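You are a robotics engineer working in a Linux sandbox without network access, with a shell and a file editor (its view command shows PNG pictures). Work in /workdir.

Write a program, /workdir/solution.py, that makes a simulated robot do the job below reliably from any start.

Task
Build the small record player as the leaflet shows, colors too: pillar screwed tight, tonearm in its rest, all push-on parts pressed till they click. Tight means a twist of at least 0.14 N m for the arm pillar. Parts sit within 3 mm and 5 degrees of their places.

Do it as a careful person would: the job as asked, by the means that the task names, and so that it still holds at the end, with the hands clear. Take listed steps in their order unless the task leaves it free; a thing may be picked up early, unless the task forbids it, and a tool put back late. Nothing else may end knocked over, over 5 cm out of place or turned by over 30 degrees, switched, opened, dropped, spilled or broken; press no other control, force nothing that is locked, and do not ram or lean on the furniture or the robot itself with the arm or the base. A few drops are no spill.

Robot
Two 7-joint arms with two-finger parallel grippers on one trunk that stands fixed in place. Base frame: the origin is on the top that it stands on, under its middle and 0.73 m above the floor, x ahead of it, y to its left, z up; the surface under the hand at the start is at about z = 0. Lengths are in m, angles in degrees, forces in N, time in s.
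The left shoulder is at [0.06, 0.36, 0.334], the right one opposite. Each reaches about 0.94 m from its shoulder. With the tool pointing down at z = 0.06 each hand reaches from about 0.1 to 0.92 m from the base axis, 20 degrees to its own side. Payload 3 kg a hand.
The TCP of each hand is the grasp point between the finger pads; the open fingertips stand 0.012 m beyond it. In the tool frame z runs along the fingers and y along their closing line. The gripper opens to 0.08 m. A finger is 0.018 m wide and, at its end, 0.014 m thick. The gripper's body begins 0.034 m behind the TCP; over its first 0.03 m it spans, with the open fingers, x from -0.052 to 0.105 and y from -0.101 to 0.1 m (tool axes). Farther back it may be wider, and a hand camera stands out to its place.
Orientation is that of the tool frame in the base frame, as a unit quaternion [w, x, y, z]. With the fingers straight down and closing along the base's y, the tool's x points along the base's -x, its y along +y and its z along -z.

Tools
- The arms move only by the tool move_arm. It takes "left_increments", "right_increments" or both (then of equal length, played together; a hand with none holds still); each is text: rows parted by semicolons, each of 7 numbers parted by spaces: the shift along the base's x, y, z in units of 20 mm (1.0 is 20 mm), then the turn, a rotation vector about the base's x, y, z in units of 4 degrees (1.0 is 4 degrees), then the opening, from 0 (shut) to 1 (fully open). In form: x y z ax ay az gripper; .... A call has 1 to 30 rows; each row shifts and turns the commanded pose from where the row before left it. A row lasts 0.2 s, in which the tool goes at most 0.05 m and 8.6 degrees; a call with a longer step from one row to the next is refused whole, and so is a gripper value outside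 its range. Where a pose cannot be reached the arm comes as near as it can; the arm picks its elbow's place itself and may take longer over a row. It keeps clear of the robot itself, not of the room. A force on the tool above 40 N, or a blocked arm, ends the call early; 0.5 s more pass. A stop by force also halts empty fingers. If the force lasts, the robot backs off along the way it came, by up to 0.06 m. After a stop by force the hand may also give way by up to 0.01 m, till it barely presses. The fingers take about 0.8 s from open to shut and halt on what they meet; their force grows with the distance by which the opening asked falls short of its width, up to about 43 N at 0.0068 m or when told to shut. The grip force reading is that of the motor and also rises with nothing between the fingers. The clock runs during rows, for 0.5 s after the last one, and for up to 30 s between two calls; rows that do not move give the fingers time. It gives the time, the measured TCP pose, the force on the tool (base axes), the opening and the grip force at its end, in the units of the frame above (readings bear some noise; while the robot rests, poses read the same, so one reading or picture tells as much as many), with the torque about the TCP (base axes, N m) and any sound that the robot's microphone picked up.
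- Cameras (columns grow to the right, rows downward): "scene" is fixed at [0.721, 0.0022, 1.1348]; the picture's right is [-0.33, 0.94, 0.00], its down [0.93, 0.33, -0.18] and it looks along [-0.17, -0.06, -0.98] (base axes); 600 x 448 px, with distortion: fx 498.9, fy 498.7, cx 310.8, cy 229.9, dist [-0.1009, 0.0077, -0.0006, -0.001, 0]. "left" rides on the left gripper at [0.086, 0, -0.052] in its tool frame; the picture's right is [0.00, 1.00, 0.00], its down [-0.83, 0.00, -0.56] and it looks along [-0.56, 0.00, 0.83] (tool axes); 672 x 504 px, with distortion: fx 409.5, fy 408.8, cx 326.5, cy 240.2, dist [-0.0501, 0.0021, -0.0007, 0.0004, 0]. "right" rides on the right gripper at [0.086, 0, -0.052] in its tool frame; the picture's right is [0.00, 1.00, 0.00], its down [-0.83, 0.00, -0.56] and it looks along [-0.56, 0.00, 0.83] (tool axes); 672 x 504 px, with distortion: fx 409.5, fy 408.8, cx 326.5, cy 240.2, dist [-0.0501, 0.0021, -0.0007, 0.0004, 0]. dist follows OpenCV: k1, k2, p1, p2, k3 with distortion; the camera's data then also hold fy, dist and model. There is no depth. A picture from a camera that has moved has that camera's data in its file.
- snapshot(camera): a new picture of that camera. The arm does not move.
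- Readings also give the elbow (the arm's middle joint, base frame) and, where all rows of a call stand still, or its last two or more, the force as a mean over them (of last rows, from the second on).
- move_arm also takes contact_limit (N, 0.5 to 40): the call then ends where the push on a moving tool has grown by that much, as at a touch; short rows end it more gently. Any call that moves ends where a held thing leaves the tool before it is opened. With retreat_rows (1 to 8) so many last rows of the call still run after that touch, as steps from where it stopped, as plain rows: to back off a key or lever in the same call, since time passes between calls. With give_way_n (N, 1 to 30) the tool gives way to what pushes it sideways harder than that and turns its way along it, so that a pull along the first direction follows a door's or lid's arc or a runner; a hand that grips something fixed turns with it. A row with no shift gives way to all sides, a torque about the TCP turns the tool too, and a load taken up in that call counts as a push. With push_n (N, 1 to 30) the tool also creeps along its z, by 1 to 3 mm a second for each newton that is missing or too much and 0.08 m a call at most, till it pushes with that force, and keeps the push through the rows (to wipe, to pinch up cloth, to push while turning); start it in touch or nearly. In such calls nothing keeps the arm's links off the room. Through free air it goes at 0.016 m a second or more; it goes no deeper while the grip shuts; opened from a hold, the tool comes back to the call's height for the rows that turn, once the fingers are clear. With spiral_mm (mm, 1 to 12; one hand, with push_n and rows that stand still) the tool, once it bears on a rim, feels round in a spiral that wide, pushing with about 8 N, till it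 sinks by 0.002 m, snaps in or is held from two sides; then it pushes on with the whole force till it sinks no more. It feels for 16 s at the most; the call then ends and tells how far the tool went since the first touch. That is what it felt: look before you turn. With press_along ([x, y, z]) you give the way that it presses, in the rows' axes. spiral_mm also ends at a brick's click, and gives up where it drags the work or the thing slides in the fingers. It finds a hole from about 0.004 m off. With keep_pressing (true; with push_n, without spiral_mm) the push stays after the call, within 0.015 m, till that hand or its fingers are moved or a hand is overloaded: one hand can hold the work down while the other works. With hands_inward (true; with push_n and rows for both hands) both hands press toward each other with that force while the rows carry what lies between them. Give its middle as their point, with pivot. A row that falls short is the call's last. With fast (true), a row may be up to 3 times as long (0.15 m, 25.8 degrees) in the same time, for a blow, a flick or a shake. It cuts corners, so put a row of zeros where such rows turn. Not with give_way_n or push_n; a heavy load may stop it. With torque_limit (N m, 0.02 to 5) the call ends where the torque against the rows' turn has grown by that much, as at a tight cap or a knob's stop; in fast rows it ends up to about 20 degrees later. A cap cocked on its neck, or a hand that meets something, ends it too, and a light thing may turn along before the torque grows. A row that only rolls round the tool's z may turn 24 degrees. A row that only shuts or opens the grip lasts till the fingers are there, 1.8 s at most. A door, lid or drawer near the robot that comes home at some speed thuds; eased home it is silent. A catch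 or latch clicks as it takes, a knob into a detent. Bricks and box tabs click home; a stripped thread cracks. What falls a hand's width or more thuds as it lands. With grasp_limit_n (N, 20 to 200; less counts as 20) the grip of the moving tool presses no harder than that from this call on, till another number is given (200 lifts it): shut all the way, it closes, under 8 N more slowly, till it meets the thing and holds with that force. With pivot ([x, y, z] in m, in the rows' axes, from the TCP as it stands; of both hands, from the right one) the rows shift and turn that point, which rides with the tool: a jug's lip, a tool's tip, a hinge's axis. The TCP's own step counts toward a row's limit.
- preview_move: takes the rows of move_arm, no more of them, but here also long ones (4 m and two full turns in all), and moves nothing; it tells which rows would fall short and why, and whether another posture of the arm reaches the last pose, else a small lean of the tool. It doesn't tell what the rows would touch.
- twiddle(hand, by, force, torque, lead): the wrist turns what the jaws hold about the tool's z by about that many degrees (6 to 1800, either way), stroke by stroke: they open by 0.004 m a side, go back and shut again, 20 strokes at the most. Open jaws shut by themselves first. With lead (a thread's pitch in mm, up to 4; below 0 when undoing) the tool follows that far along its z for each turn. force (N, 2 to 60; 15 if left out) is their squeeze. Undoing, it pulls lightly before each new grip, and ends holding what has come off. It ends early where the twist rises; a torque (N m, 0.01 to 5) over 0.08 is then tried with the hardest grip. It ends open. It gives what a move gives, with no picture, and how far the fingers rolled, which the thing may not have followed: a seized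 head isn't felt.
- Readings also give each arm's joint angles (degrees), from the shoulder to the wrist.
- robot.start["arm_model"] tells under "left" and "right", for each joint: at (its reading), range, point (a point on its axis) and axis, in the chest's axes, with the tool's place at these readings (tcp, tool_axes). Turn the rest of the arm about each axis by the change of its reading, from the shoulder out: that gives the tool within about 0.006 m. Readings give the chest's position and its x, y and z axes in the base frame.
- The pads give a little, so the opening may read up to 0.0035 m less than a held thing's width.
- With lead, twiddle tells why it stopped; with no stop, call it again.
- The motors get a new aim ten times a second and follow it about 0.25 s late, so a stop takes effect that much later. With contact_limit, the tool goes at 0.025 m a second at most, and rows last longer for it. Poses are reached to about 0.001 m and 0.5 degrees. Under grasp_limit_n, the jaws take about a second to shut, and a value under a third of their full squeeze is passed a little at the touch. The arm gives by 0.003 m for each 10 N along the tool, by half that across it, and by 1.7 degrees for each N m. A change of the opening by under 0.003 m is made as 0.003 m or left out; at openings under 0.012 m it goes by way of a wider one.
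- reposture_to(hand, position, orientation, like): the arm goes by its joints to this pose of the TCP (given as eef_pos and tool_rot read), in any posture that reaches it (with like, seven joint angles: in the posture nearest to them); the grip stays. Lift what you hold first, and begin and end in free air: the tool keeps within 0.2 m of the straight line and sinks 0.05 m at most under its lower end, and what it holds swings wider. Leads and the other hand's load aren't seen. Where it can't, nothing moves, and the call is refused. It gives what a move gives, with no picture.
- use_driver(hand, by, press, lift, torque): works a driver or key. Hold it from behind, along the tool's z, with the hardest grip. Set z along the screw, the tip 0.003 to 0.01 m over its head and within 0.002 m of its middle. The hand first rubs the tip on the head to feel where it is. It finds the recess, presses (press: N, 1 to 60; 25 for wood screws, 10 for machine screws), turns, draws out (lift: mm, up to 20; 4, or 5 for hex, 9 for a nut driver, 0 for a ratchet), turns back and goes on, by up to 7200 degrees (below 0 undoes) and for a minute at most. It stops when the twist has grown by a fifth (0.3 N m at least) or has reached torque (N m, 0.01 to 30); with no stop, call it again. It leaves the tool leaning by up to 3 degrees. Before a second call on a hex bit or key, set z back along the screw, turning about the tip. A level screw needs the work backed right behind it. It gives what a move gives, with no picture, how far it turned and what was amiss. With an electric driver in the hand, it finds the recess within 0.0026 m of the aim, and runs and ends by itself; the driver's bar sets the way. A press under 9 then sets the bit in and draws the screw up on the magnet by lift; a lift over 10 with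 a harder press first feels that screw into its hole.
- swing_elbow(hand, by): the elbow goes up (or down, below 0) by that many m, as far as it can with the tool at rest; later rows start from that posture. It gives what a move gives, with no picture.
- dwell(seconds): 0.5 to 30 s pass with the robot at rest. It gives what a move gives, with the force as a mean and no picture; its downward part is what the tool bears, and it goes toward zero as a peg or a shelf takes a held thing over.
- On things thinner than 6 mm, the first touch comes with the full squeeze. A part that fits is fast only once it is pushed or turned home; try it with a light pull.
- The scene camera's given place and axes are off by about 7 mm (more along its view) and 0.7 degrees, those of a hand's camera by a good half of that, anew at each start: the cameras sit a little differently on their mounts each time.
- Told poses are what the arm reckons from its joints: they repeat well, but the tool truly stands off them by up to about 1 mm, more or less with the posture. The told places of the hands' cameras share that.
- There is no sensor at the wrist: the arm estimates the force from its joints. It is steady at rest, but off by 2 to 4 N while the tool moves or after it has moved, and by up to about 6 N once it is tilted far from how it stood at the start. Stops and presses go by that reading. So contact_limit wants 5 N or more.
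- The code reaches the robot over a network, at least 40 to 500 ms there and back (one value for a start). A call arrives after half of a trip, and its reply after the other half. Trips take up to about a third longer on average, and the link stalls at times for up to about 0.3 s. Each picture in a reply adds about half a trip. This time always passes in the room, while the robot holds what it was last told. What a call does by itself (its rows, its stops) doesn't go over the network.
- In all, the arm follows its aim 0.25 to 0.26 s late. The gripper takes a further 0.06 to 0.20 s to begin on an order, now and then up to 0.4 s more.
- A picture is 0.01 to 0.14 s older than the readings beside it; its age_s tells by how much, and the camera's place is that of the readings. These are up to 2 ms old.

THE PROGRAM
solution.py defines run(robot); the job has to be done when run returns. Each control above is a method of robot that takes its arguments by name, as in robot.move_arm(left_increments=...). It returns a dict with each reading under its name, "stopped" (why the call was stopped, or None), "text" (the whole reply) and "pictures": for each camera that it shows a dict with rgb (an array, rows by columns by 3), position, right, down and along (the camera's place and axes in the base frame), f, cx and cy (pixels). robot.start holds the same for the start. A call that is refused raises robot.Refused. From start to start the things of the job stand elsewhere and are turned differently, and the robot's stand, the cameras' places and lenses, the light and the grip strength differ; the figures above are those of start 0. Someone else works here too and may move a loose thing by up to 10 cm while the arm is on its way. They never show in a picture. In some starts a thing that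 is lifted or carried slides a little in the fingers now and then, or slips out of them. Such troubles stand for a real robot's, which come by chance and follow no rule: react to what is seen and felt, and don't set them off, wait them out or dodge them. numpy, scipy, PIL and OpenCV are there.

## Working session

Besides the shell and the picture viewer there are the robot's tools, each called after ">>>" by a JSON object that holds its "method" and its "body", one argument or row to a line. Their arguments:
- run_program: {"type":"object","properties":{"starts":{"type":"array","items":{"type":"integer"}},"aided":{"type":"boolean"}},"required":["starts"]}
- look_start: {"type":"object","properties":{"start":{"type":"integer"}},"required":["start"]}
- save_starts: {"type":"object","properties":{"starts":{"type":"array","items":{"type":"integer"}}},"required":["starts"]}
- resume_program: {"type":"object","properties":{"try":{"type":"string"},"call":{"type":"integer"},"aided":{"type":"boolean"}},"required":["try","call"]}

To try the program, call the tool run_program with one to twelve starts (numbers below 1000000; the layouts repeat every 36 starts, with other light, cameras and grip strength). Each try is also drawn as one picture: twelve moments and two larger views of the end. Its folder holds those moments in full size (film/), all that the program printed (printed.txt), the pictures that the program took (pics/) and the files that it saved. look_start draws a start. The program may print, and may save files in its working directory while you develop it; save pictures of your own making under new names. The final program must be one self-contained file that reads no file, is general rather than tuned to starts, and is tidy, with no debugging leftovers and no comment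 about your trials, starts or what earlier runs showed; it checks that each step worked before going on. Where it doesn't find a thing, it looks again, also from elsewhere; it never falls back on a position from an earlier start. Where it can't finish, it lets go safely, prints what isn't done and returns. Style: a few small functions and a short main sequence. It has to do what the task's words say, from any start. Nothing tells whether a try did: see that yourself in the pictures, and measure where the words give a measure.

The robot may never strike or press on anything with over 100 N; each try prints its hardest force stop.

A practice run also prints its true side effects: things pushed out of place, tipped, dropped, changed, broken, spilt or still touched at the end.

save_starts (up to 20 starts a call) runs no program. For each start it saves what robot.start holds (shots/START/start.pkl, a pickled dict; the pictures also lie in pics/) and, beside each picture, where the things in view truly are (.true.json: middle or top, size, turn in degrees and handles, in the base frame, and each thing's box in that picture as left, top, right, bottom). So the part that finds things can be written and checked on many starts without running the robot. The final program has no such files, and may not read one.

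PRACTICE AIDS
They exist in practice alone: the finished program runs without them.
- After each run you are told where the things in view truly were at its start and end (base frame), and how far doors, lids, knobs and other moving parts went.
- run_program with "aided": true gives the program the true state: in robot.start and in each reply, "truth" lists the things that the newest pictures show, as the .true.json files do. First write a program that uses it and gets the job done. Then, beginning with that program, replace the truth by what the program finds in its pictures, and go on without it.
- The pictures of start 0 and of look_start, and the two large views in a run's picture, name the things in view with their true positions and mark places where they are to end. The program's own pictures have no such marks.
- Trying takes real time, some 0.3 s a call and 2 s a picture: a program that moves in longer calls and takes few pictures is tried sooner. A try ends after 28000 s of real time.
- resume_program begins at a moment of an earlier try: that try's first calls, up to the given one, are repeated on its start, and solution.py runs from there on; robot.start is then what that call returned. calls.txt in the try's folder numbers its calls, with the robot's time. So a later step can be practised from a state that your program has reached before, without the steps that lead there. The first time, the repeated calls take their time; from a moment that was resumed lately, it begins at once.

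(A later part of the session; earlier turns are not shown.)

View /workdir/tmp/a.png

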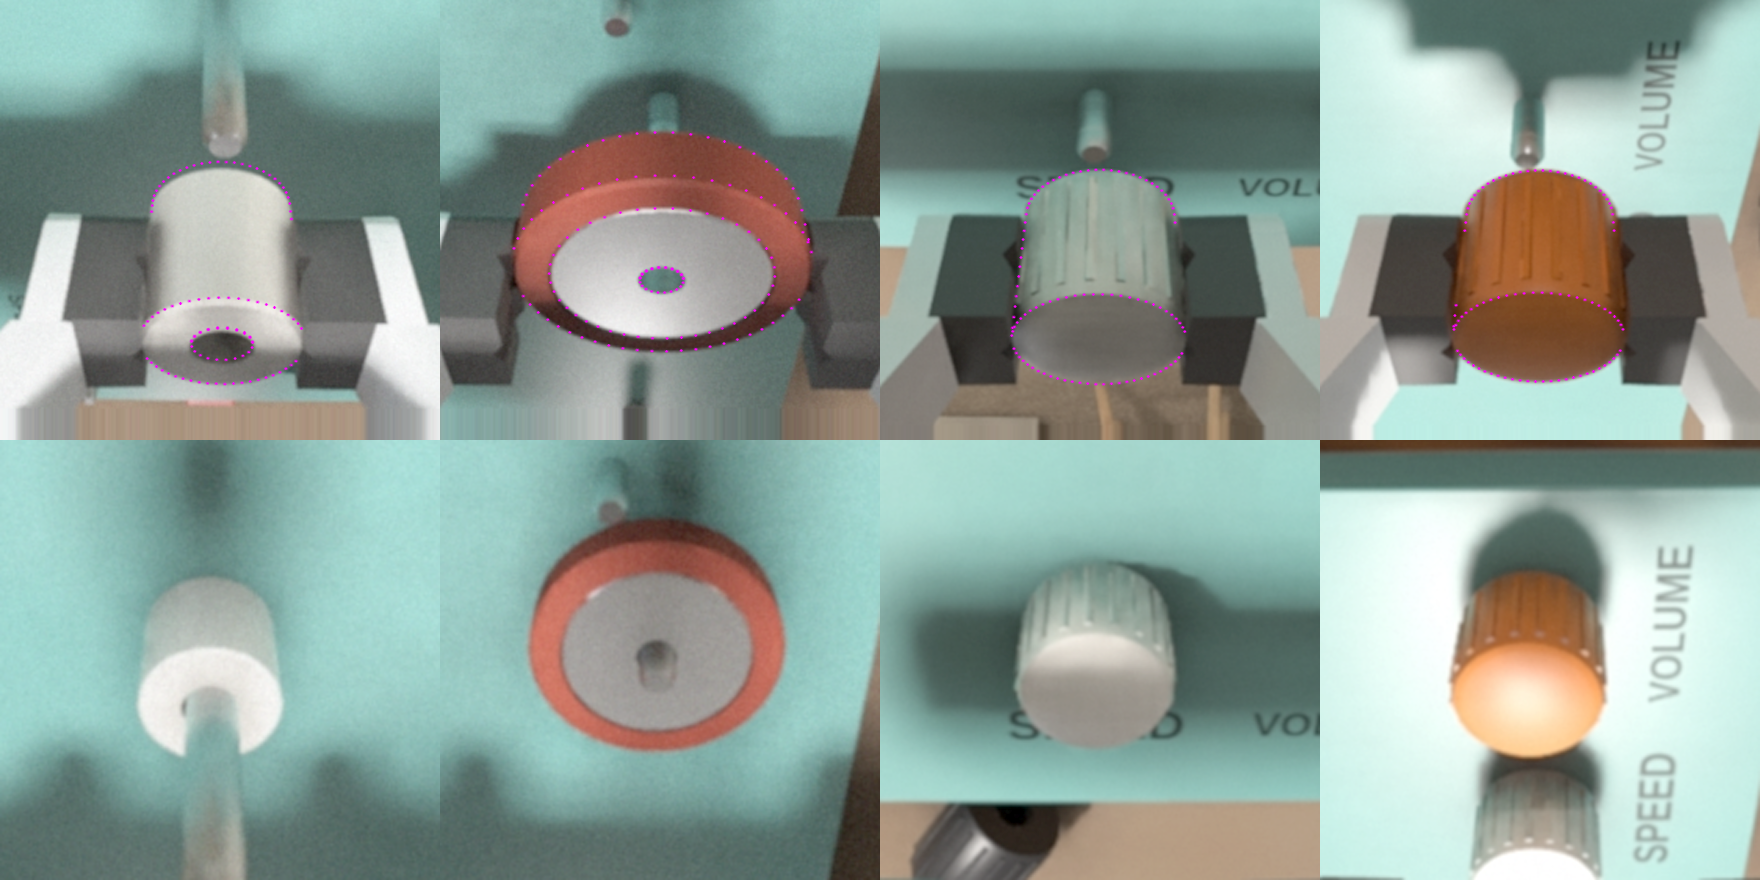

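```bash
cd /workdir && ls && wc -l src/*.py *.py
```

```text
cal1.py
dev.py
exp1.py
exphead.py
explib.py
m1.py
meas.py
pics
runs
shots
solution.py
src
start0
tmp
tools.py
  103 src/a_geometry.py
   58 src/b_kit.py
  114 src/c_vision.py
   50 src/e_arm.py
   48 cal1.py
   14 dev.py
   33 exp1.py
   14 exphead.py
   31 explib.py
   10 m1.py
   34 meas.py
  372 solution.py
   51 tools.py
  932 total
```

```bash
cd /workdir && cat src/a_geometry.py src/b_kit.py
```

```text
"""Builds the small record player of the leaflet.  Lengths are in mm, angles in degrees, poses are 4 x 4 frames."""
import itertools

import cv2
import numpy as np
from numpy.linalg import inv, norm
from scipy.spatial import ConvexHull
from scipy.spatial.transform import Rotation

RANDOM = np.random.default_rng(0)
UP = np.array([0.0, 0.0, 1.0])


# ---------------------------------------------------------------- frames and shapes

def frame(place=(0, 0, 0), turn=(0, 0, 0)):
    result = np.eye(4)
    result[:3, :3] = cv2.Rodrigues(np.radians(np.array(turn, float)))[0]
    result[:3, 3] = place
    return result


def shift(x=0, y=0, z=0):
    return frame((x, y, z))


def spin(x=0, y=0, z=0):
    return frame(turn=(x, y, z))


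def turn_of(pose):
    return Rotation.from_matrix(pose[:3, :3]).as_rotvec(degrees=True)


def apply(pose, points):
    return np.asarray(points, float) @ pose[:3, :3].T + pose[:3, 3]


def unit(vectors):
    return vectors / (norm(vectors, axis=-1, keepdims=True) + 1e-12)


def nudged(pose, step, about):
    """The pose shifted by step[:3] and turned by step[3:] about a point, in base axes."""
    return frame(about + step[:3], step[3:]) @ shift(*-about) @ pose


def lathe(colour, *rings, at=np.eye(4)):
    """A convex round solid from (radius, height) pairs."""
    sides = 4 * int(np.clip(max(r for r, _ in rings) * 0.7, 5, 24))
    angles = np.arange(sides) * 2 * np.pi / sides
    return colour, apply(at, [(r * np.cos(a), r * np.sin(a), z) for r, z in rings for a in angles])


def rod(colour, radius, low, high, at=np.eye(4)):
    return lathe(colour, (radius, low), (radius, high), at=at)


def spot(colour, radius, height, at=np.eye(4)):
    """A disc drawn on a face: the mouth of a hole, or an inlay."""
    return rod(colour, radius, height - 0.05, height + 0.05, at)


def box(colour, xs, ys, zs, at=np.eye(4)):
    return colour, apply(at, list(itertools.product(xs, ys, zs)))


class Shape:
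    """A union of convex solids, with samples of its edges and of its skin."""

    def __init__(self, *solids, spacing=2.5):
        self.planes, edges, skin, colours = [], [], [], []
        for colour, corners in solids:
            hull = ConvexHull(corners)
            self.planes.append(np.unique(hull.equations.round(5), axis=0))
            normals = hull.equations[:, :3]
            for face, k in np.argwhere(hull.neighbors > np.arange(len(normals))[:, None]):
                one, two = normals[face], normals[hull.neighbors[face, k]]
                a, b = corners[np.delete(hull.simplices[face], k)]
                if one @ two < 0.99999 and norm(b - a) > 0.3:
                    count = max(1, round(norm(b - a) / spacing))
                    edges += [(a + (b - a) * (i + 0.5) / count, (b - a) / count, one, two) for i in range(count)]
            triangles = corners[hull.simplices]
            areas = norm(np.cross(*(triangles[:, 1:] - triangles[:, :1]).transpose(1, 0, 2)), axis=1)
            faces = RANDOM.choice(len(areas), int(hull.area / spacing ** 2) + 1, p=areas / areas.sum())
            mix = RANDOM.dirichlet((1, 1, 1), len(faces))
            skin += list(zip(np.einsum("nk,nkd->nd", mix, triangles[faces]), normals[faces]))
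            colours += [colour] * len(faces)
        self.edges, self.skin, self.colours = np.array(edges), np.array(skin), np.array(colours)
        self.points = np.vstack([self.edges[:, 0], self.skin[:, 0]])
        self.middle = (self.points.min(0) + self.points.max(0)) / 2
        self.reach = norm(self.points - self.middle, axis=1).max()

    def hides(self, points, eye):
        """Which points this shape hides from the eye (all in its own frame)."""
        hidden = np.zeros(len(points), bool)
        near = norm(np.cross(self.middle - eye, unit(points - eye)), axis=1) < self.reach
        for planes in self.planes if near.any() else ():
            start = points[near] @ planes[:, :3].T + planes[:, 3] + 0.1
            rate = (eye - points[near]) @ planes[:, :3].T + 1e-9
            enter = np.where(rate < 0, -start / rate, 0).max(1)
            hidden[near] |= enter < np.where(rate > 0, -start / rate, 1).min(1)
        return hidden


# ---------------------------------------------------------------- the kit and the gripper

def pin(radius, low, high, x=0, y=0):
    return lathe("steel", (radius, low), (radius, high - 1), (radius - 0.8, high), at=shift(x, y))


def tine(side):
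    return "black", np.array([(x, side * y, z) for x in (-4.8, 4.8) for y, z in ((4.6, 46), (9.5, 46), (9.5, 56), (7.6, 56), (4.6, 52))])


class Part:
    """A part of the kit.  Its frame has z along its axis, up when built in, and its origin at its foot."""

    def __init__(self, name, seat, waist, *solids, pressed=False):
        self.name, self.seat, self.pressed = name, seat, pressed
        self.width, self.low, self.high = waist
        self.shape = Shape(*solids, spacing=np.clip(max(np.ptp(c, axis=0).max() for _, c in solids) / 16, 1.5, 4))
        self.pose, self.built = None, False


SPINDLE, MOTOR, IDLER, STUD = shift(0, -72), shift(-54, -100.6), shift(-61.55, -72.1), shift(-55, 56)
SOCKET, WELL, SPEED, VOLUME = shift(20, 56), shift(-40, 125), shift(55, 97), shift(55, 143)
PLINTH = Shape(box("teal", (-100, 100), (-170, 170), (-12, 0)), box("", (-99, 99), (-169, 169), (-36, -12)),
               spot("dark", 5.25, 0, SOCKET), spot("", 18.5, 0, WELL), spacing=4)
PINS = Shape(*[pin(radius, 0, height, *place[:2, 3]) for place, radius, height in (
    (SPINDLE, 3.9, 62), (MOTOR, 2.45, 14), (IDLER, 2.95, 16), (STUD, 3.95, 12), (SPEED, 2.95, 13), (VOLUME, 2.95, 13))], spacing=2)

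KIT = [
    Part("bearing bush", SPINDLE, (22, 0, 22), rod("white", 11, 0, 22), spot("dark", 4.1, 22), spot("dark", 4.1, 0), pressed=True),
    Part("motor pulley", MOTOR, (14, 0, 18), rod("brass", 7, 0, 18), spot("dark", 3, 0), pressed=True),
    Part("idler wheel", IDLER, (42, 1, 8.5), rod("red", 21.1, 1, 8.3), rod("steel", 15.8, 0, 9), spot("dark", 3.1, 9), spot("dark", 3.1, 0)),
    Part("idler cap", IDLER @ shift(z=9), (16, 0, 10), rod("yellow", 8, 0, 10), spot("dark", 3.3, 0), pressed=True),
    Part("player platter", SPINDLE @ shift(z=4), (34.5, 23, 44), rod("steel", 87.6, 0, 22), spot("black", 85, 22.3),
         rod("steel", 17.2, 22, 44.2), spot("dark", 4.1, 44.2)),
    Part("record weight", SPINDLE @ shift(z=48), (46, 0, 18), rod("brass", 23, 0, 18), spot("dark", 4.1, 18), spot("dark", 4.1, 0)),
    Part("arm rest", SOCKET @ shift(z=-12), (16, 14, 56), lathe("black", (4, 0), (4.9, 1), (4.9, 12)), rod("black", 7.9, 12, 46),
         tine(1), tine(-1), pressed=True),
    Part("arm pillar", STUD, (26, 0, 30), rod("black", 12.9, 0, 30), pin(2.45, 30, 55.3), spot("dark", 4.6, 0)),
    Part("kit tonearm", STUD @ shift(z=30), (20, 0, 16), rod("steel", 10, 0, 16), spot("dark", 2.7, 16),
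         rod("steel", 3.9, 9, 102, shift(z=8) @ spin(y=90)), box("red", (102, 128), (-7.5, 7.5), (0, 13)),
         box("steel", (-42, -7), (-7, 7), (0, 5)), pin(2.9, 5, 21, -32)),
    Part("counterweight", STUD @ shift(-32, 0, 35), (18.5, 0, 13), rod("steel", 9.2, 0, 13), spot("dark", 3, 13), spot("dark", 3, 0), pressed=True),
    Part("pivot cap", STUD @ shift(z=46), (16, 0, 13), rod("blue", 7.9, 0, 13), spot("dark", 3, 0), pressed=True),
    Part("speaker unit", WELL @ shift(z=-14), (50, 14, 26), rod("steel", 17.8, 0, 14), rod("steel", 25, 14, 25.5), spot("black", 22.9, 25.5)),
    Part("orange knob", VOLUME, (24, 0, 20), rod("orange", 11.7, 0, 20), spot("dark", 3.3, 0), pressed=True),
    Part("white knob", SPEED, (24, 0, 20), rod("white", 11.7, 0, 20), spot("dark", 3.3, 0), pressed=True),
    Part("speaker grille", WELL, (58, 0, 18), rod("cream", 29, 0, 18), pressed=True),
]

MOUNT = frame((86.4, 0, -52)) @ spin(y=-34.2) @ spin(z=90)
FINGER = Shape(box("", (-9.4, 9.4), (0, 14), (-6, 9.5)), box("", (-7, 7), (0, 14), (9.5, 12)),
               ("", np.array([(x, y, z) for x in (-10, 10) for y, z in ((8, -6), (14, -6), (18, -34), (27, -34))], float)), spacing=3)


def fingers(tool, opening):
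    return [(FINGER, tool @ spin(z=side) @ shift(y=opening / 2)) for side in (0, 180)]
```

```bash
cd /workdir && cat src/c_vision.py src/e_arm.py
```

```text
# ---------------------------------------------------------------- pictures

def sample(image, pixels):
    flat = pixels.reshape(-1, 2).astype(np.float32)
    rows = np.vstack([flat, np.zeros((1000 - len(flat) % 1000, 2), np.float32)]).reshape(-1, 1000, 2)
    values = cv2.remap(image, rows, None, cv2.INTER_LINEAR)
    return values.reshape(-1, *image.shape[2:])[:len(flat)].reshape(pixels.shape[:-1] + image.shape[2:])


class View:
    """One picture of a hand's camera, with its edge and colour maps."""

    def __init__(self, picture, lens, opening):
        self.lens, self.opening, self.picture = lens, opening, picture
        self.told = np.eye(4)
        self.told[:3, :3] = Rotation.from_matrix(np.transpose([picture[k] for k in ("right", "down", "along")])).as_matrix()
        self.told[:3, 3] = np.array(picture["position"]) * 1000
        self.tool = self.told @ inv(MOUNT)
        self.size = np.array(picture["rgb"].shape[1::-1])
        rgb = cv2.GaussianBlur(picture["rgb"].astype(np.float32), (0, 0), 0.8)
        self.logs = np.log(rgb + 4)
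        root = np.log(rgb + 40)
        mixed = root - 0.6 * root.mean(2, keepdims=True)
        across, down = (cv2.Scharr(mixed, -1, *order) / 32 for order in ((1, 0), (0, 1)))
        self.edges = np.dstack([(across ** 2 + down ** 2).sum(2), (across ** 2 - down ** 2).sum(2),
                                2 * (across * down).sum(2)])
        self.grain = 3 * float(np.median(self.edges[..., 0])) + 0.006 ** 2

    @property
    def camera(self):
        return self.told @ self.lens.error

    def project(self, points):
        """Pixels of points; those out of the picture get a place far outside it."""
        local = apply(inv(self.camera), points)
        x, y = (np.clip(local[..., k] / np.maximum(local[..., 2], 1), -1.5, 1.5) for k in (0, 1))
        k1, k2, p1, p2, k3 = self.picture["dist"]
        r2 = x * x + y * y
        scale = 1 + r2 * (k1 + r2 * (k2 + r2 * k3))
        return np.stack([self.picture["cx"] + self.picture["f"] * (x * scale + 2 * p1 * x * y + p2 * (r2 + 2 * x * x)),
                         self.picture["cy"] + self.picture["fy"] * (y * scale + 2 * p2 * x * y + p1 * (r2 + 2 * y * y))], -1)

    def shows(self, points, things):
        """Which points are in the picture, and not behind a finger or one of the (shape, pose) things."""
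        pixels = self.project(points)
        seen = ((pixels > 4) & (pixels < self.size - 5)).all(-1)
        for shape, pose in [*things, *fingers(self.tool, self.opening)]:
            back = inv(pose)
            seen[seen] = ~shape.hides(apply(back, points[seen]), apply(back, self.camera[:3, 3]))
        return seen


class Outline:
    """The visible edges of a shape in a view, and what the picture holds across each of them."""

    def __init__(self, shape, pose, view, things, span):
        point, along, one, two = shape.edges.transpose(1, 0, 2)
        sight = unit(apply(inv(pose), view.camera[:3, 3]) - point)
        first, second = (sight * one).sum(1), (sight * two).sum(1)
        sharp = (one * two).sum(1) < 0.8
        drawn = np.where(sharp, np.maximum(first, second) > 0, first * second < 0)
        points, along = apply(pose, point[drawn]), along[drawn] @ pose[:3, :3].T
        seen = view.shows(points, [(shape, pose), *things])
        self.view, self.points, along = view, points[seen], along[seen]
        self.pixels = view.project(self.points)
        tangent = view.project(self.points + along / 2) - view.project(self.points - along / 2)
        self.weight = np.minimum(norm(tangent, axis=1), 8) * np.where((first * second < 0)[drawn][seen], 1, 0.6)
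        self.normal = unit(tangent[:, ::-1] * (1, -1))
        self.gain = ((view.project(self.points[:, None] + np.eye(3) * 0.1) - self.pixels[:, None]) * self.normal[:, None]).sum(2) * 10
        self.offsets = np.arange(-span, span + 0.1, 0.5)
        line = self.pixels[:, None] + self.offsets[:, None] * self.normal[:, None]
        total, even, odd = np.moveaxis(sum(sample(view.edges, line + k * tangent[:, None]) for k in (-0.33, 0, 0.33)) / 3, -1, 0)
        nx, ny = self.normal.T[:, :, None]
        aligned = even * (nx * nx - ny * ny) + odd * 2 * nx * ny
        self.match = aligned / (total + view.grain)
        self.strength = np.sqrt(np.maximum(aligned, 0))

    def slopes(self, about, axes=np.eye(3)):
        """Pixels moved across each edge for a mm of shift or a degree of turn of the shape about a point."""
        return np.hstack([self.gain @ axes, np.radians(np.cross(self.points - about, self.gain)) @ axes])

    def misses(self, window):
        """How far the nearest clear edge of the picture lies from each sample, and how much that counts."""
        peak = self.strength[:, 1:-1]
        before, after = self.strength[:, :-2], self.strength[:, 2:]
        merit = (peak >= before) * (peak > after) * np.maximum(self.match[:, 1:-1], 0) * peak ** 0.3
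        rows, best = np.arange(len(peak)), (merit * np.exp(-0.5 * (self.offsets[1:-1] / window) ** 2)).argmax(1)
        a, b, c = before[rows, best], peak[rows, best], after[rows, best]
        miss = self.offsets[best + 1] + np.clip(0.25 * (a - c) / (a - 2 * b + c - 1e-9), -0.3, 0.3)
        clear = (merit[rows, best] > 0) * self.match[rows, best + 1] ** 2
        return miss, self.weight / 8 * clear / (1 + (miss / window) ** 2) ** 2


class Lens:
    """What is learned about one hand's camera: the error of its mounting and its colour cast."""

    def __init__(self):
        self.error, self.cast = np.eye(4), np.zeros(3)


def refine(shape, pose, views, things, loose, windows=(3, 2, 1.3, 1, 1)):
    """The pose that lays the shape's edges on those of the pictures; loose is how far it may be off, per axis."""
    total, about = np.zeros(6), apply(pose, shape.middle)
    for window in windows:
        system, pull = np.diag(1 / np.square(loose)), -total / np.square(loose)
        for view in views:
            outline = Outline(shape, pose, view, things, int(2.5 * window) + 1)
            (miss, weight), slopes = outline.misses(window), outline.slopes(about + total[:3])
            system, pull = system + 4 * slopes.T @ (slopes * weight[:, None]), pull + 4 * slopes.T @ (weight * miss)
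        step = np.linalg.solve(system, pull)
        pose, total = nudged(pose, step, about + total[:3]), total + step
    return pose


# ---------------------------------------------------------------- arms

DOWN = spin(y=180)


class Arm:
    """One arm: its kinematics, its moves and its camera."""

    def __init__(self, robot, name):
        self.robot, self.name, self.lens = robot, name, Lens()
        self.side = 1 if name == "left" else -1
        model = robot.start["arm_model"][name]
        chest = np.array(robot.start["chest position"]) * 1000
        self.zero, self.limits = np.array(model["at"]), np.array(model["range"])
        self.axes, self.anchors = unit(np.array(model["axis"])), np.array(model["point"]) * 1000 + chest
        self.home = shift(*(np.array(model["tcp"]) * 1000 + chest))
        self.home[:3, :3] = Rotation.from_matrix(np.transpose(model["tool_axes"])).as_matrix()
        self.read(robot.start)
        self.grip = self.opening

    def read(self, reply):
        self.reply = reply
        self.tool = shift(*np.array(reply[self.name + "_eef_pos"]) * 1000)
        self.tool[:3, :3] = Rotation.from_quat(np.roll(reply[self.name + "_tool_rot"], -1)).as_matrix()
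        self.joints = np.array(reply[self.name + "_joint angles"])
        self.opening = reply[self.name + "_gripper_width"] * 1000
        self.force = np.array(reply[self.name + "_wrist_force"])
        return reply

    def rows(self, poses, wait=0):
        """The rows of move_arm that lead through these poses and then stand still for a while."""
        rows, last = [], self.tool
        for pose in poses:
            step = np.r_[(pose - last)[:3, 3] / 20, turn_of(pose @ inv(last)) / 4]
            count = int(max(1, np.ceil(norm(step[:3]) / 2), np.ceil(norm(step[3:]) / 2)))
            rows, last = rows + [step / count] * count, pose
        return [" ".join("%.4f" % v for v in (*row, np.clip(self.grip / 80, 0, 1))) for row in rows + [np.zeros(6)] * wait]

    def move(self, *poses, grip=None, wait=0, **options):
        self.grip = self.grip if grip is None else grip
        rows = self.rows(poses, wait)
        for k in range(0, len(rows), 30):
            if self.read(self.robot.move_arm(**{self.name + "_increments": ";".join(rows[k:k + 30])}, **options))["stopped"]:
                break
        return self.reply["stopped"]

    def look(self):
        return View(self.robot.snapshot(camera=self.name)["pictures"][self.name], self.lens, self.opening)
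```

```bash
cd /workdir && cat tools.py dev.py meas.py cal1.py exphead.py exp1.py explib.py
```

```text
import pickle, json, glob, numpy as np, cv2
from PIL import Image
def load(s): return pickle.load(open(f'/workdir/shots/{s}/start.pkl','rb'))
def truth(s):
    out={}
    for c in ('scene','left','right'):
        for t in json.load(open(f'/workdir/shots/{s}/pics/000_{c}.true.json'))['things']:
            out[(t['name'],tuple(t['centre']))]=t
    return list(out.values())
def save(name,img,scale=1):
    if scale!=1: img=cv2.resize(img,None,fx=scale,fy=scale,interpolation=cv2.INTER_CUBIC)
    Image.fromarray(img).save('/workdir/tmp/'+name)
def grid(imgs,cols):
    h=max(i.shape[0] for i in imgs); w=max(i.shape[1] for i in imgs)
    rows=(len(imgs)+cols-1)//cols
    G=np.zeros((rows*h,cols*w,3),np.uint8)
    for k,i in enumerate(imgs):
        G[k//cols*h:k//cols*h+i.shape[0],k%cols*w:k%cols*w+i.shape[1]]=i
    return G
def pk(run,n):
    r=pickle.load(open(glob.glob(f'/workdir/runs/{run}*/{n}.pkl')[0],'rb'))
    return list(r['pictures'].values())[0] if 'pictures' in r else r
def proj(p,P):
    P=np.asarray(P,float)-p['position']
    x=P@p['right']/(P@p['along']); y=P@p['down']/(P@p['along'])
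    k1,k2,p1,p2,k3=p['dist']; r2=x*x+y*y; f=1+k1*r2+k2*r2*r2
    return np.stack([p['cx']+p['f']*(x*f+2*p1*x*y+p2*(r2+2*x*x)),p['cy']+p['fy']*(y*f+p1*(r2+2*y*y)+2*p2*x*y)],-1)
def warp(p,o,u,v,w,h):
    a,b=np.meshgrid(np.arange(w),np.arange(h))
    uv=proj(p,np.array(o)+a[...,None]*np.array(u)+b[...,None]*np.array(v)).astype(np.float32)
    return cv2.remap(p['rgb'],uv[...,0],uv[...,1],cv2.INTER_CUBIC)
def plinth(i):
    for t in truth(i):
        if 'plinth' in t['name']: return np.array(t['centre'])
    return {5:np.array([0.516,-0.1,.058]),25:np.array([0.516,-0.05,.058]),34:np.array([0.516,-0.1,.058])}[i%36]
from explib import q2R, rz, rx, ry, DOWN, Rot
def rep(run,n): return pickle.load(open(glob.glob(f'/workdir/runs/{run}*/{n}.pkl')[0],'rb'))
def ruled(p,o,u,v,a,b,s,step=10):
    """plane through o, mm ranges a (along u) and b (along v), s px per mm, with a grid"""
    u,v=np.array(u,float),np.array(v,float)
    im=warp(p,np.array(o)+(a[0]*u+b[0]*v)/1000,u/s/1000,v/s/1000,int((a[1]-a[0])*s),int((b[1]-b[0])*s)).copy()
    ov=im.copy()
    for t in range(-(-a[0]//step)*step,a[1],step):
        x=int((t-a[0])*s); cv2.line(ov,(x,0),(x,im.shape[0]),(0,255,255),1); cv2.putText(im,str(t),(x+1,10),0,0.35,(255,255,0),1)
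    for t in range(-(-b[0]//step)*step,b[1],step):
        y=int((t-b[0])*s); cv2.line(ov,(0,y),(im.shape[1],y),(0,255,255),1); cv2.putText(im,str(t),(1,y-1),0,0.35,(255,255,0),1)
    return cv2.addWeighted(im,0.75,ov,0.25,0)
def toolpose(p):
    C=np.array([[0,1,0],[-.8271,0,-.5621],[-.5621,0,.8271]]).T
    R=np.array([p['right'],p['down'],p['along']]).T@C.T
    return p['position']-R@[0.086,0,-0.052],R
import glob
exec(''.join(open(f).read() for f in sorted(glob.glob('/workdir/src/[a-y]_*.py'))))
from tools import pk, rep, save, grid, load, truth, ruled, warp, plinth as true_plinth
def draw(view,items,things=(),crop=None,scale=1,size=None):
    im=view.picture['rgb']; o=np.zeros(2)
    if crop is not None:
        c=view.project(np.array(crop[0],float)); r=int(crop[1]*view.picture['f']/norm(view.camera[:3,3]-crop[0]))
        o=np.round(c)-r; im=cv2.getRectSubPix(im,(2*r+1,2*r+1),tuple(np.round(c).astype(float))); scale=size/(2*r+1)
    im=cv2.resize(im,(size,size) if crop is not None else None,fx=scale,fy=scale,interpolation=cv2.INTER_CUBIC)
    im=(255*(im/255.)**0.75).astype(np.uint8)
    for shape,pose in items:
        for p in Outline(shape,pose,view,things,2).pixels:
            q=(p-o+0.5)*scale-0.5; cv2.circle(im,(int(q[0]*8),int(q[1]*8)),6,(255,0,255),-1,cv2.LINE_AA,3)
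    return im
from dev import *
import pickle
np.set_printoptions(suppress=True,precision=2,linewidth=170)
lens={'left':Lens(),'right':Lens()}
lens['left'].error,lens['right'].error=pickle.load(open('tmp/lens0.pkl','rb'))
def views(n,h): return [View(pk('006','%s_%d'%(n,j)),lens[h],80) for j in range(3)]
def rl(v,T,axes,a,b,s,step=5):
    c=v.camera; p=dict(v.picture,position=c[:3,3]/1000,right=c[:3,0],down=c[:3,1],along=c[:3,2])
    im=ruled(p,T[:3,3]/1000,T[:3,axes[0]],T[:3,axes[1]],a,b,s,step)
    return (255*(im/255.)**0.7).astype(np.uint8)
def facing(v,T):
    e=apply(inv(T),v.camera[:3,3]); return T@spin(z=np.degrees(np.arctan2(e[1],e[0])))
from scipy.spatial import cKDTree
def dimfit(build,par,cases,wins=(6,4,3,2,1.5,1,1),sig=1.5):
    """cases: [pose, views, things, loose]"""
    keys=list(par); p0=np.array([par[k] for k in keys],float); p=p0.copy(); n=len(keys)
    for win in wins:
        sh=build(**dict(zip(keys,p))); E=sh.edges[:,0]; tree=cKDTree(E); D=[]
        for k in range(n):
            q=p.copy(); q[k]+=0.01; E2=build(**dict(zip(keys,q))).edges[:,0]
            d=(E2[cKDTree(E2).query(E)[1]]-E)/0.01; d[norm(d,axis=1)>2]=0; D.append(d)
        D=np.array(D); N=n+6*len(cases); H=np.zeros((N,N)); g=np.zeros(N)
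        for c,(T,V,things,loose) in enumerate(cases):
            for v in V:
                o=Outline(sh,T,v,things,int(2.5*win)+1)
                if not len(o.points): continue
                m,w=o.misses(win); idx=tree.query(apply(inv(T),o.points))[1]
                J=np.zeros((len(m),N)); J[:,:n]=((D[:,idx]@T[:3,:3].T)*o.gain).sum(2).T; J[:,n+6*c:n+6*c+6]=o.slopes(apply(T,sh.middle))
                H+=4*J.T@(J*w[:,None]); g+=4*J.T@(w*m)
        s=np.r_[[sig]*n,np.concatenate([c[3] for c in cases])]; g[:n]-=(p-p0)/sig**2
        d=np.linalg.solve(H+np.diag(1/s**2),g); p+=d[:n]
        for c,case in enumerate(cases): case[0]=nudged(case[0],d[n+6*c:n+6*c+6],apply(case[0],sh.middle))
    print({k:round(float(v),2) for k,v in zip(keys,p)})
    return build(**dict(zip(keys,p)))
from dev import *
np.set_printoptions(suppress=True,precision=2,linewidth=170)
lens={'left':Lens(),'right':Lens()}
P=[pk('007','c%02d'%i) for i in range(30)]
V=[View(p,lens[p['hand']],p['opening']) for p in P]
told0=[v.told.copy() for v in V]
# features: shape at origin, position relative to plinth top centre, free dims
FE={'spindle':(Shape(rod('',4,-62,0),spacing=1.5),[0,-72.5,62]),'motor':(Shape(rod('',2.5,-13,0),spacing=1),[-53.5,-102,13]),'idler':(Shape(rod('',3,-16,0),spacing=1),[-61,-73,16]),
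'stud':(Shape(rod('',4,-12,0),spacing=1),[-55,55,12]),'speed':(Shape(rod('',3,-14,0),spacing=1),[54,96,14]),'vol':(Shape(rod('',3,-14,0),spacing=1),[54,142,14]),
'hole':(Shape(spot('',5.3,0),spacing=1),[20.5,55,0]),'big':(Shape(spot('',18.5,0),spacing=1.5),[-40,125,0]),'slab':(Shape(box('',(-100,100),(-170,170),(-12,0)),spacing=5),[0,0,0])}
pos={k:np.array(v[1],float) for k,v in FE.items()}; names=list(FE)
base=shift(466,-50,45.5)
nuis=np.zeros((len(V),6))
for it,win in enumerate([12,8,5,3,2,1.5,1,1,1,1,1]):
    N=6+12+3*len(names)+6*len(V); H=np.zeros((N,N)); g=np.zeros(N); rad={k:[] for k in names}; res=[]
    for i,v in enumerate(V):
        things=[(FE[k][0],base@shift(*pos[k])) for k in ('slab','spindle')]
        for j,k in enumerate(names):
            if win>4 and k not in('slab','big','hole'): continue
            o=Outline(FE[k][0],base@shift(*pos[k]),v,things,int(win*2.5)+1)
            if len(o.points)==0: continue
            m,w=o.misses(win)
            if k=='slab': w=w*(apply(inv(base),o.points)[:,2]>-0.1)*0.4
            elif k not in('hole','big'): w=w*(apply(inv(base),o.points)[:,2]>1)
            J=np.zeros((len(m),N)); J[:,:6]=o.slopes(base[:3,3])
            a=6+6*(v.lens is lens['right']); J[:,a:a+6]=-o.slopes(v.camera[:3,3],v.camera[:3,:3])
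            if k!='slab' and win<4: J[:,18+3*j:21+3*j]=o.gain
            b=18+3*len(names)+6*i; J[:,b:b+6]=-o.slopes(v.tool[:3,3])
            H+=J.T@(J*w[:,None])*4; g+=J.T@(w*m)*4; res.append((m*m*w).sum()); 
            out=apply(inv(base),o.points)-pos[k]; out[:,2]=0; s=(unit(out)*o.gain).sum(1); rad[k].append(((s*m*w).sum(),(s*s*w).sum()))
    sig=np.r_[10,10,10,.01,.01,1,[3,3,3,.5,.5,.5]*2,[3]*3*len(names),[.4,.4,.4,.05,.05,.05]*len(V)]
    for k in('hole','big'): sig[18+3*names.index(k)+2]=1e-5
    cur=np.zeros(N); cur[-6*len(V):]=nuis.ravel()
    d=np.linalg.solve(H+np.diag(1/sig**2),g-cur/sig**2)
    base=nudged(base,d[:6],base[:3,3])
    for a,h in ((6,'left'),(12,'right')): lens[h].error=lens[h].error@frame(d[a:a+3],d[a+3:a+6])
    for j,k in enumerate(names): pos[k]+=d[18+3*j:21+3*j]
    nuis+=d[-6*len(V):].reshape(-1,6)
    for i,v in enumerate(V): v.told=nudged(told0[i],nuis[i],v.tool[:3,3])
print(base[:3,3],turn_of(base))
for h in lens: print(h,lens[h].error[:3,3],turn_of(lens[h].error))
for k in names: r=np.sum(rad[k],0); print(k,pos[k],'dr %.2f'%(r[0]/r[1]))
print('nuis std',nuis.std(0))
for i,v in enumerate(V):
    print(i,nuis[i],'| read-cam',(P[i]['tool']-v.tool)[:3,3],turn_of(P[i]['tool']@inv(v.tool)))
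import pickle; pickle.dump((lens['left'].error,lens['right'].error),open('tmp/lens0.pkl','wb'))
items=[(FE[k][0],base@shift(*pos[k])) for k in names]
save('a.png',grid([draw(V[i],items,items[-1:],crop=(apply(base,pos[k]-[0,0,5]),14),size=250) for i in (7,13,25) for k in('motor','idler','stud','hole','spindle')]+[draw(V[i],items,items[-1:],crop=(apply(base,pos[k]-[0,0,5]),14 if k!='big' else 30),size=250) for i,k in ((4,'speed'),(5,'vol'),(6,'speed'),(20,'vol'),(4,'big'))],5))

import pickle, time
def keep(arm,name):
    v=arm.look(); pickle.dump(dict(v.picture,opening=arm.opening,hand=arm.name,tool=arm.tool),open(name+'.pkl','wb')); return v
def aim(p,yaw=0,tilt=0): return shift(*p)@spin(z=yaw)@DOWN@spin(y=tilt)
def brief(arm):
    r=arm.reply; skip=('time_s','chest','left' if arm.name=='right' else 'right',arm.name+'_',arm.name+' joints allow')
    return '%.1f p=%s w=%.1f F=%s T=%s | %s'%(r['time_s'],arm.tool[:3,3].round(1),arm.opening,arm.force,r[arm.name+'_wrist_torque'],' / '.join(l for l in r['text'].split('\n') if not l.startswith(skip)))

def start0(robot):
    L,R=Arm(robot,'left'),Arm(robot,'right')
    L.lens.error=np.array([[1.0, -0.00068, -0.00192, 1.42198], [0.00068, 1.0, -0.00231, -0.36533], [0.00192, 0.0023, 1.0, 1.11499], [0.0, 0.0, 0.0, 1.0]]); R.lens.error=np.array([[0.99993, 0.00695, -0.00936, -2.21958], [-0.00697, 0.99997, -0.00184, -0.59967], [0.00934, 0.0019, 0.99995, 4.97407], [0.0, 0.0, 0.0, 1.0]])
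    return L,R,shift(466,-50,45.6),{p.name:p for p in KIT}
np.set_printoptions(suppress=True,precision=2,linewidth=170)
def run(robot):
    L,R,B,K=start0(robot)
    L.move(aim((450,420,280)))
    R.move(aim((446,5,125),0),wait=2)
    def where(arm):
        v=arm.look(); T=refine(PLINTH,B,[v],[],[2,2,2,.01,.01,.01]); return (v.tool[:3,3]-(T-B)[:3,3]),v.tool[:3,3]
    a0,c0=where(R); r0=R.tool[:3,3].copy(); tot=0
    for d in (0.2,0.2,0.2,0.2,0.2,-0.2,-0.2,-0.2,-0.5,0.5,1,-1):
        R.move(shift(d,d,0)@R.tool,wait=1); a,c=where(R); tot+=d; print('cmd %.1f'%tot,'seen',a-a0,'cam',c-c0,'read',R.tool[:3,3]-r0)
    def trial(arm,name,p,off,yaw,zs):
        part=K[name]; T=shift(*p)
        arm.move(aim((p[0],p[1],150),yaw),grip=min(80,part.width+16))
        arm.move(aim((p[0],p[1],p[2]+60),yaw),wait=1); v=keep(arm,name+'_pre')
        T=refine(part.shape,T,[v],[],[2,2,.05,.01,.01,.01]); p=T[:3,3]
        arm.move(aim(p+(0,0,zs+8),yaw)); arm.move(aim(p+(0,0,zs),yaw),wait=1); arm.move(grip=0,wait=4); print(name,'grip',brief(arm),arm.reply[arm.name+'_finger_force'])
        arm.move(aim((p[0],p[1],150),yaw)); seat=(B@part.seat)[:3,3]
        top={'bearing bush':62,'idler wheel':16,'white knob':13,'orange knob':13,'record weight':14}[name]
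        arm.move(aim((seat[0],seat[1],150),yaw)); arm.move(aim(seat+(0,0,zs+top+12),yaw),wait=2); v=keep(arm,name+'_held')
        H=refine(part.shape,v.tool@DOWN@shift(z=-zs),[v],[],[1,1,.3,.5,2,.01]); G=inv(v.tool)@H; print('  in hand',G[:3,3],G[:3,2])
        P=refine(PLINTH,B,[v],[(part.shape,H)],[1,1,.2,.01,.01,.01]); err=(P@part.seat-H)[:3,3]; err[2]=0; print('  err',err)
        arm.move(shift(*(err+(off,0,-9)))@arm.tool,wait=2); print('  above',brief(arm))
        arm.move(shift(z=-3-top)@arm.tool,contact_limit=8); print('  down %.1f'%(arm.tool[2,3]-seat[2]-zs),brief(arm))
        arm.move(wait=10,push_n=28,spiral_mm=3); print('  spiral %.1f'%(arm.tool[2,3]-seat[2]-zs),brief(arm))
        arm.move(wait=5,push_n=28); print('  push %.1f'%(arm.tool[2,3]-seat[2]-zs),brief(arm))
        arm.move(grip=part.width+10,wait=3); print('  open',brief(arm))
        arm.move(aim((seat[0],seat[1],max(125,seat[2]+70)),yaw),wait=1); v=keep(arm,name+'_done')
        H=refine(part.shape,B@part.seat,[v],[],[.1,.1,5,.01,.01,.01],(10,6,3,2,1)); print('  seen z',H[2,3]-seat[2])
        arm.move(aim((seat[0],seat[1],160),yaw))
    trial(R,'bearing bush',(609,-424,9),0,90,18)
    trial(R,'idler wheel',(608,-339,9),1,90,13.2)
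    R.move(aim((450,-450,280)))
    trial(L,'white knob',(591,176.5,9),2,0,16)
    trial(L,'orange knob',(356,231,9),0.7,-90,16)
import numpy as np, pickle, cv2
from scipy.spatial.transform import Rotation as Rot
DOWN=np.diag([-1.,1,-1])
def rz(a): return Rot.from_euler('z',a,degrees=True).as_matrix()
def rx(a): return Rot.from_euler('x',a,degrees=True).as_matrix()
def ry(a): return Rot.from_euler('y',a,degrees=True).as_matrix()
def q2R(q): return Rot.from_quat([q[1],q[2],q[3],q[0]]).as_matrix()
def R2q(R):
    q=Rot.from_matrix(R).as_quat(); return [float(q[3]),float(q[0]),float(q[1]),float(q[2])]
class Rig:
    def __init__(s,robot):
        s.r=robot; s.last=robot.start; s.cmd={}; s.g={}
        for h in ('left','right'):
            s.cmd[h]=s.pose(h); s.g[h]=min(1,s.last[h+'_gripper_width']/0.08)
        s.n=0
    def pose(s,h): return np.array(s.last[h+'_eef_pos']),q2R(s.last[h+'_tool_rot'])
    def go(s,h,p,R=None,g=None,step=0.04,turn=8,hold=0,**kw):
        p0,R0=s.pose(h); R=R0 if R is None else R; p=np.array(p,float)
        if g is not None: s.g[h]=g
        rv=Rot.from_matrix(R@R0.T).as_rotvec(degrees=True)
        n=int(max(1,np.ceil(np.linalg.norm(p-p0)/step),np.ceil(np.linalg.norm(rv)/turn)))
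        row=' '.join('%.4f'%v for v in [*((p-p0)/n/0.02),*(rv/n/4),s.g[h]])
        rows=[row]*n+['0 0 0 0 0 0 %.4f'%s.g[h]]*hold
        for k in range(0,len(rows),30):
            s.last=s.r.move_arm(**{h+'_increments':';'.join(rows[k:k+30])},**kw)
            if s.last['stopped']: print('stopped',s.last['stopped']); break
        return s.last
    def snap(s,c,name=None):
        r=s.r.snapshot(camera=c); p=r['pictures'][c]
        pickle.dump(r,open((name or 'v%02d'%s.n)+'.pkl','wb')); s.n+=1
        return p
```

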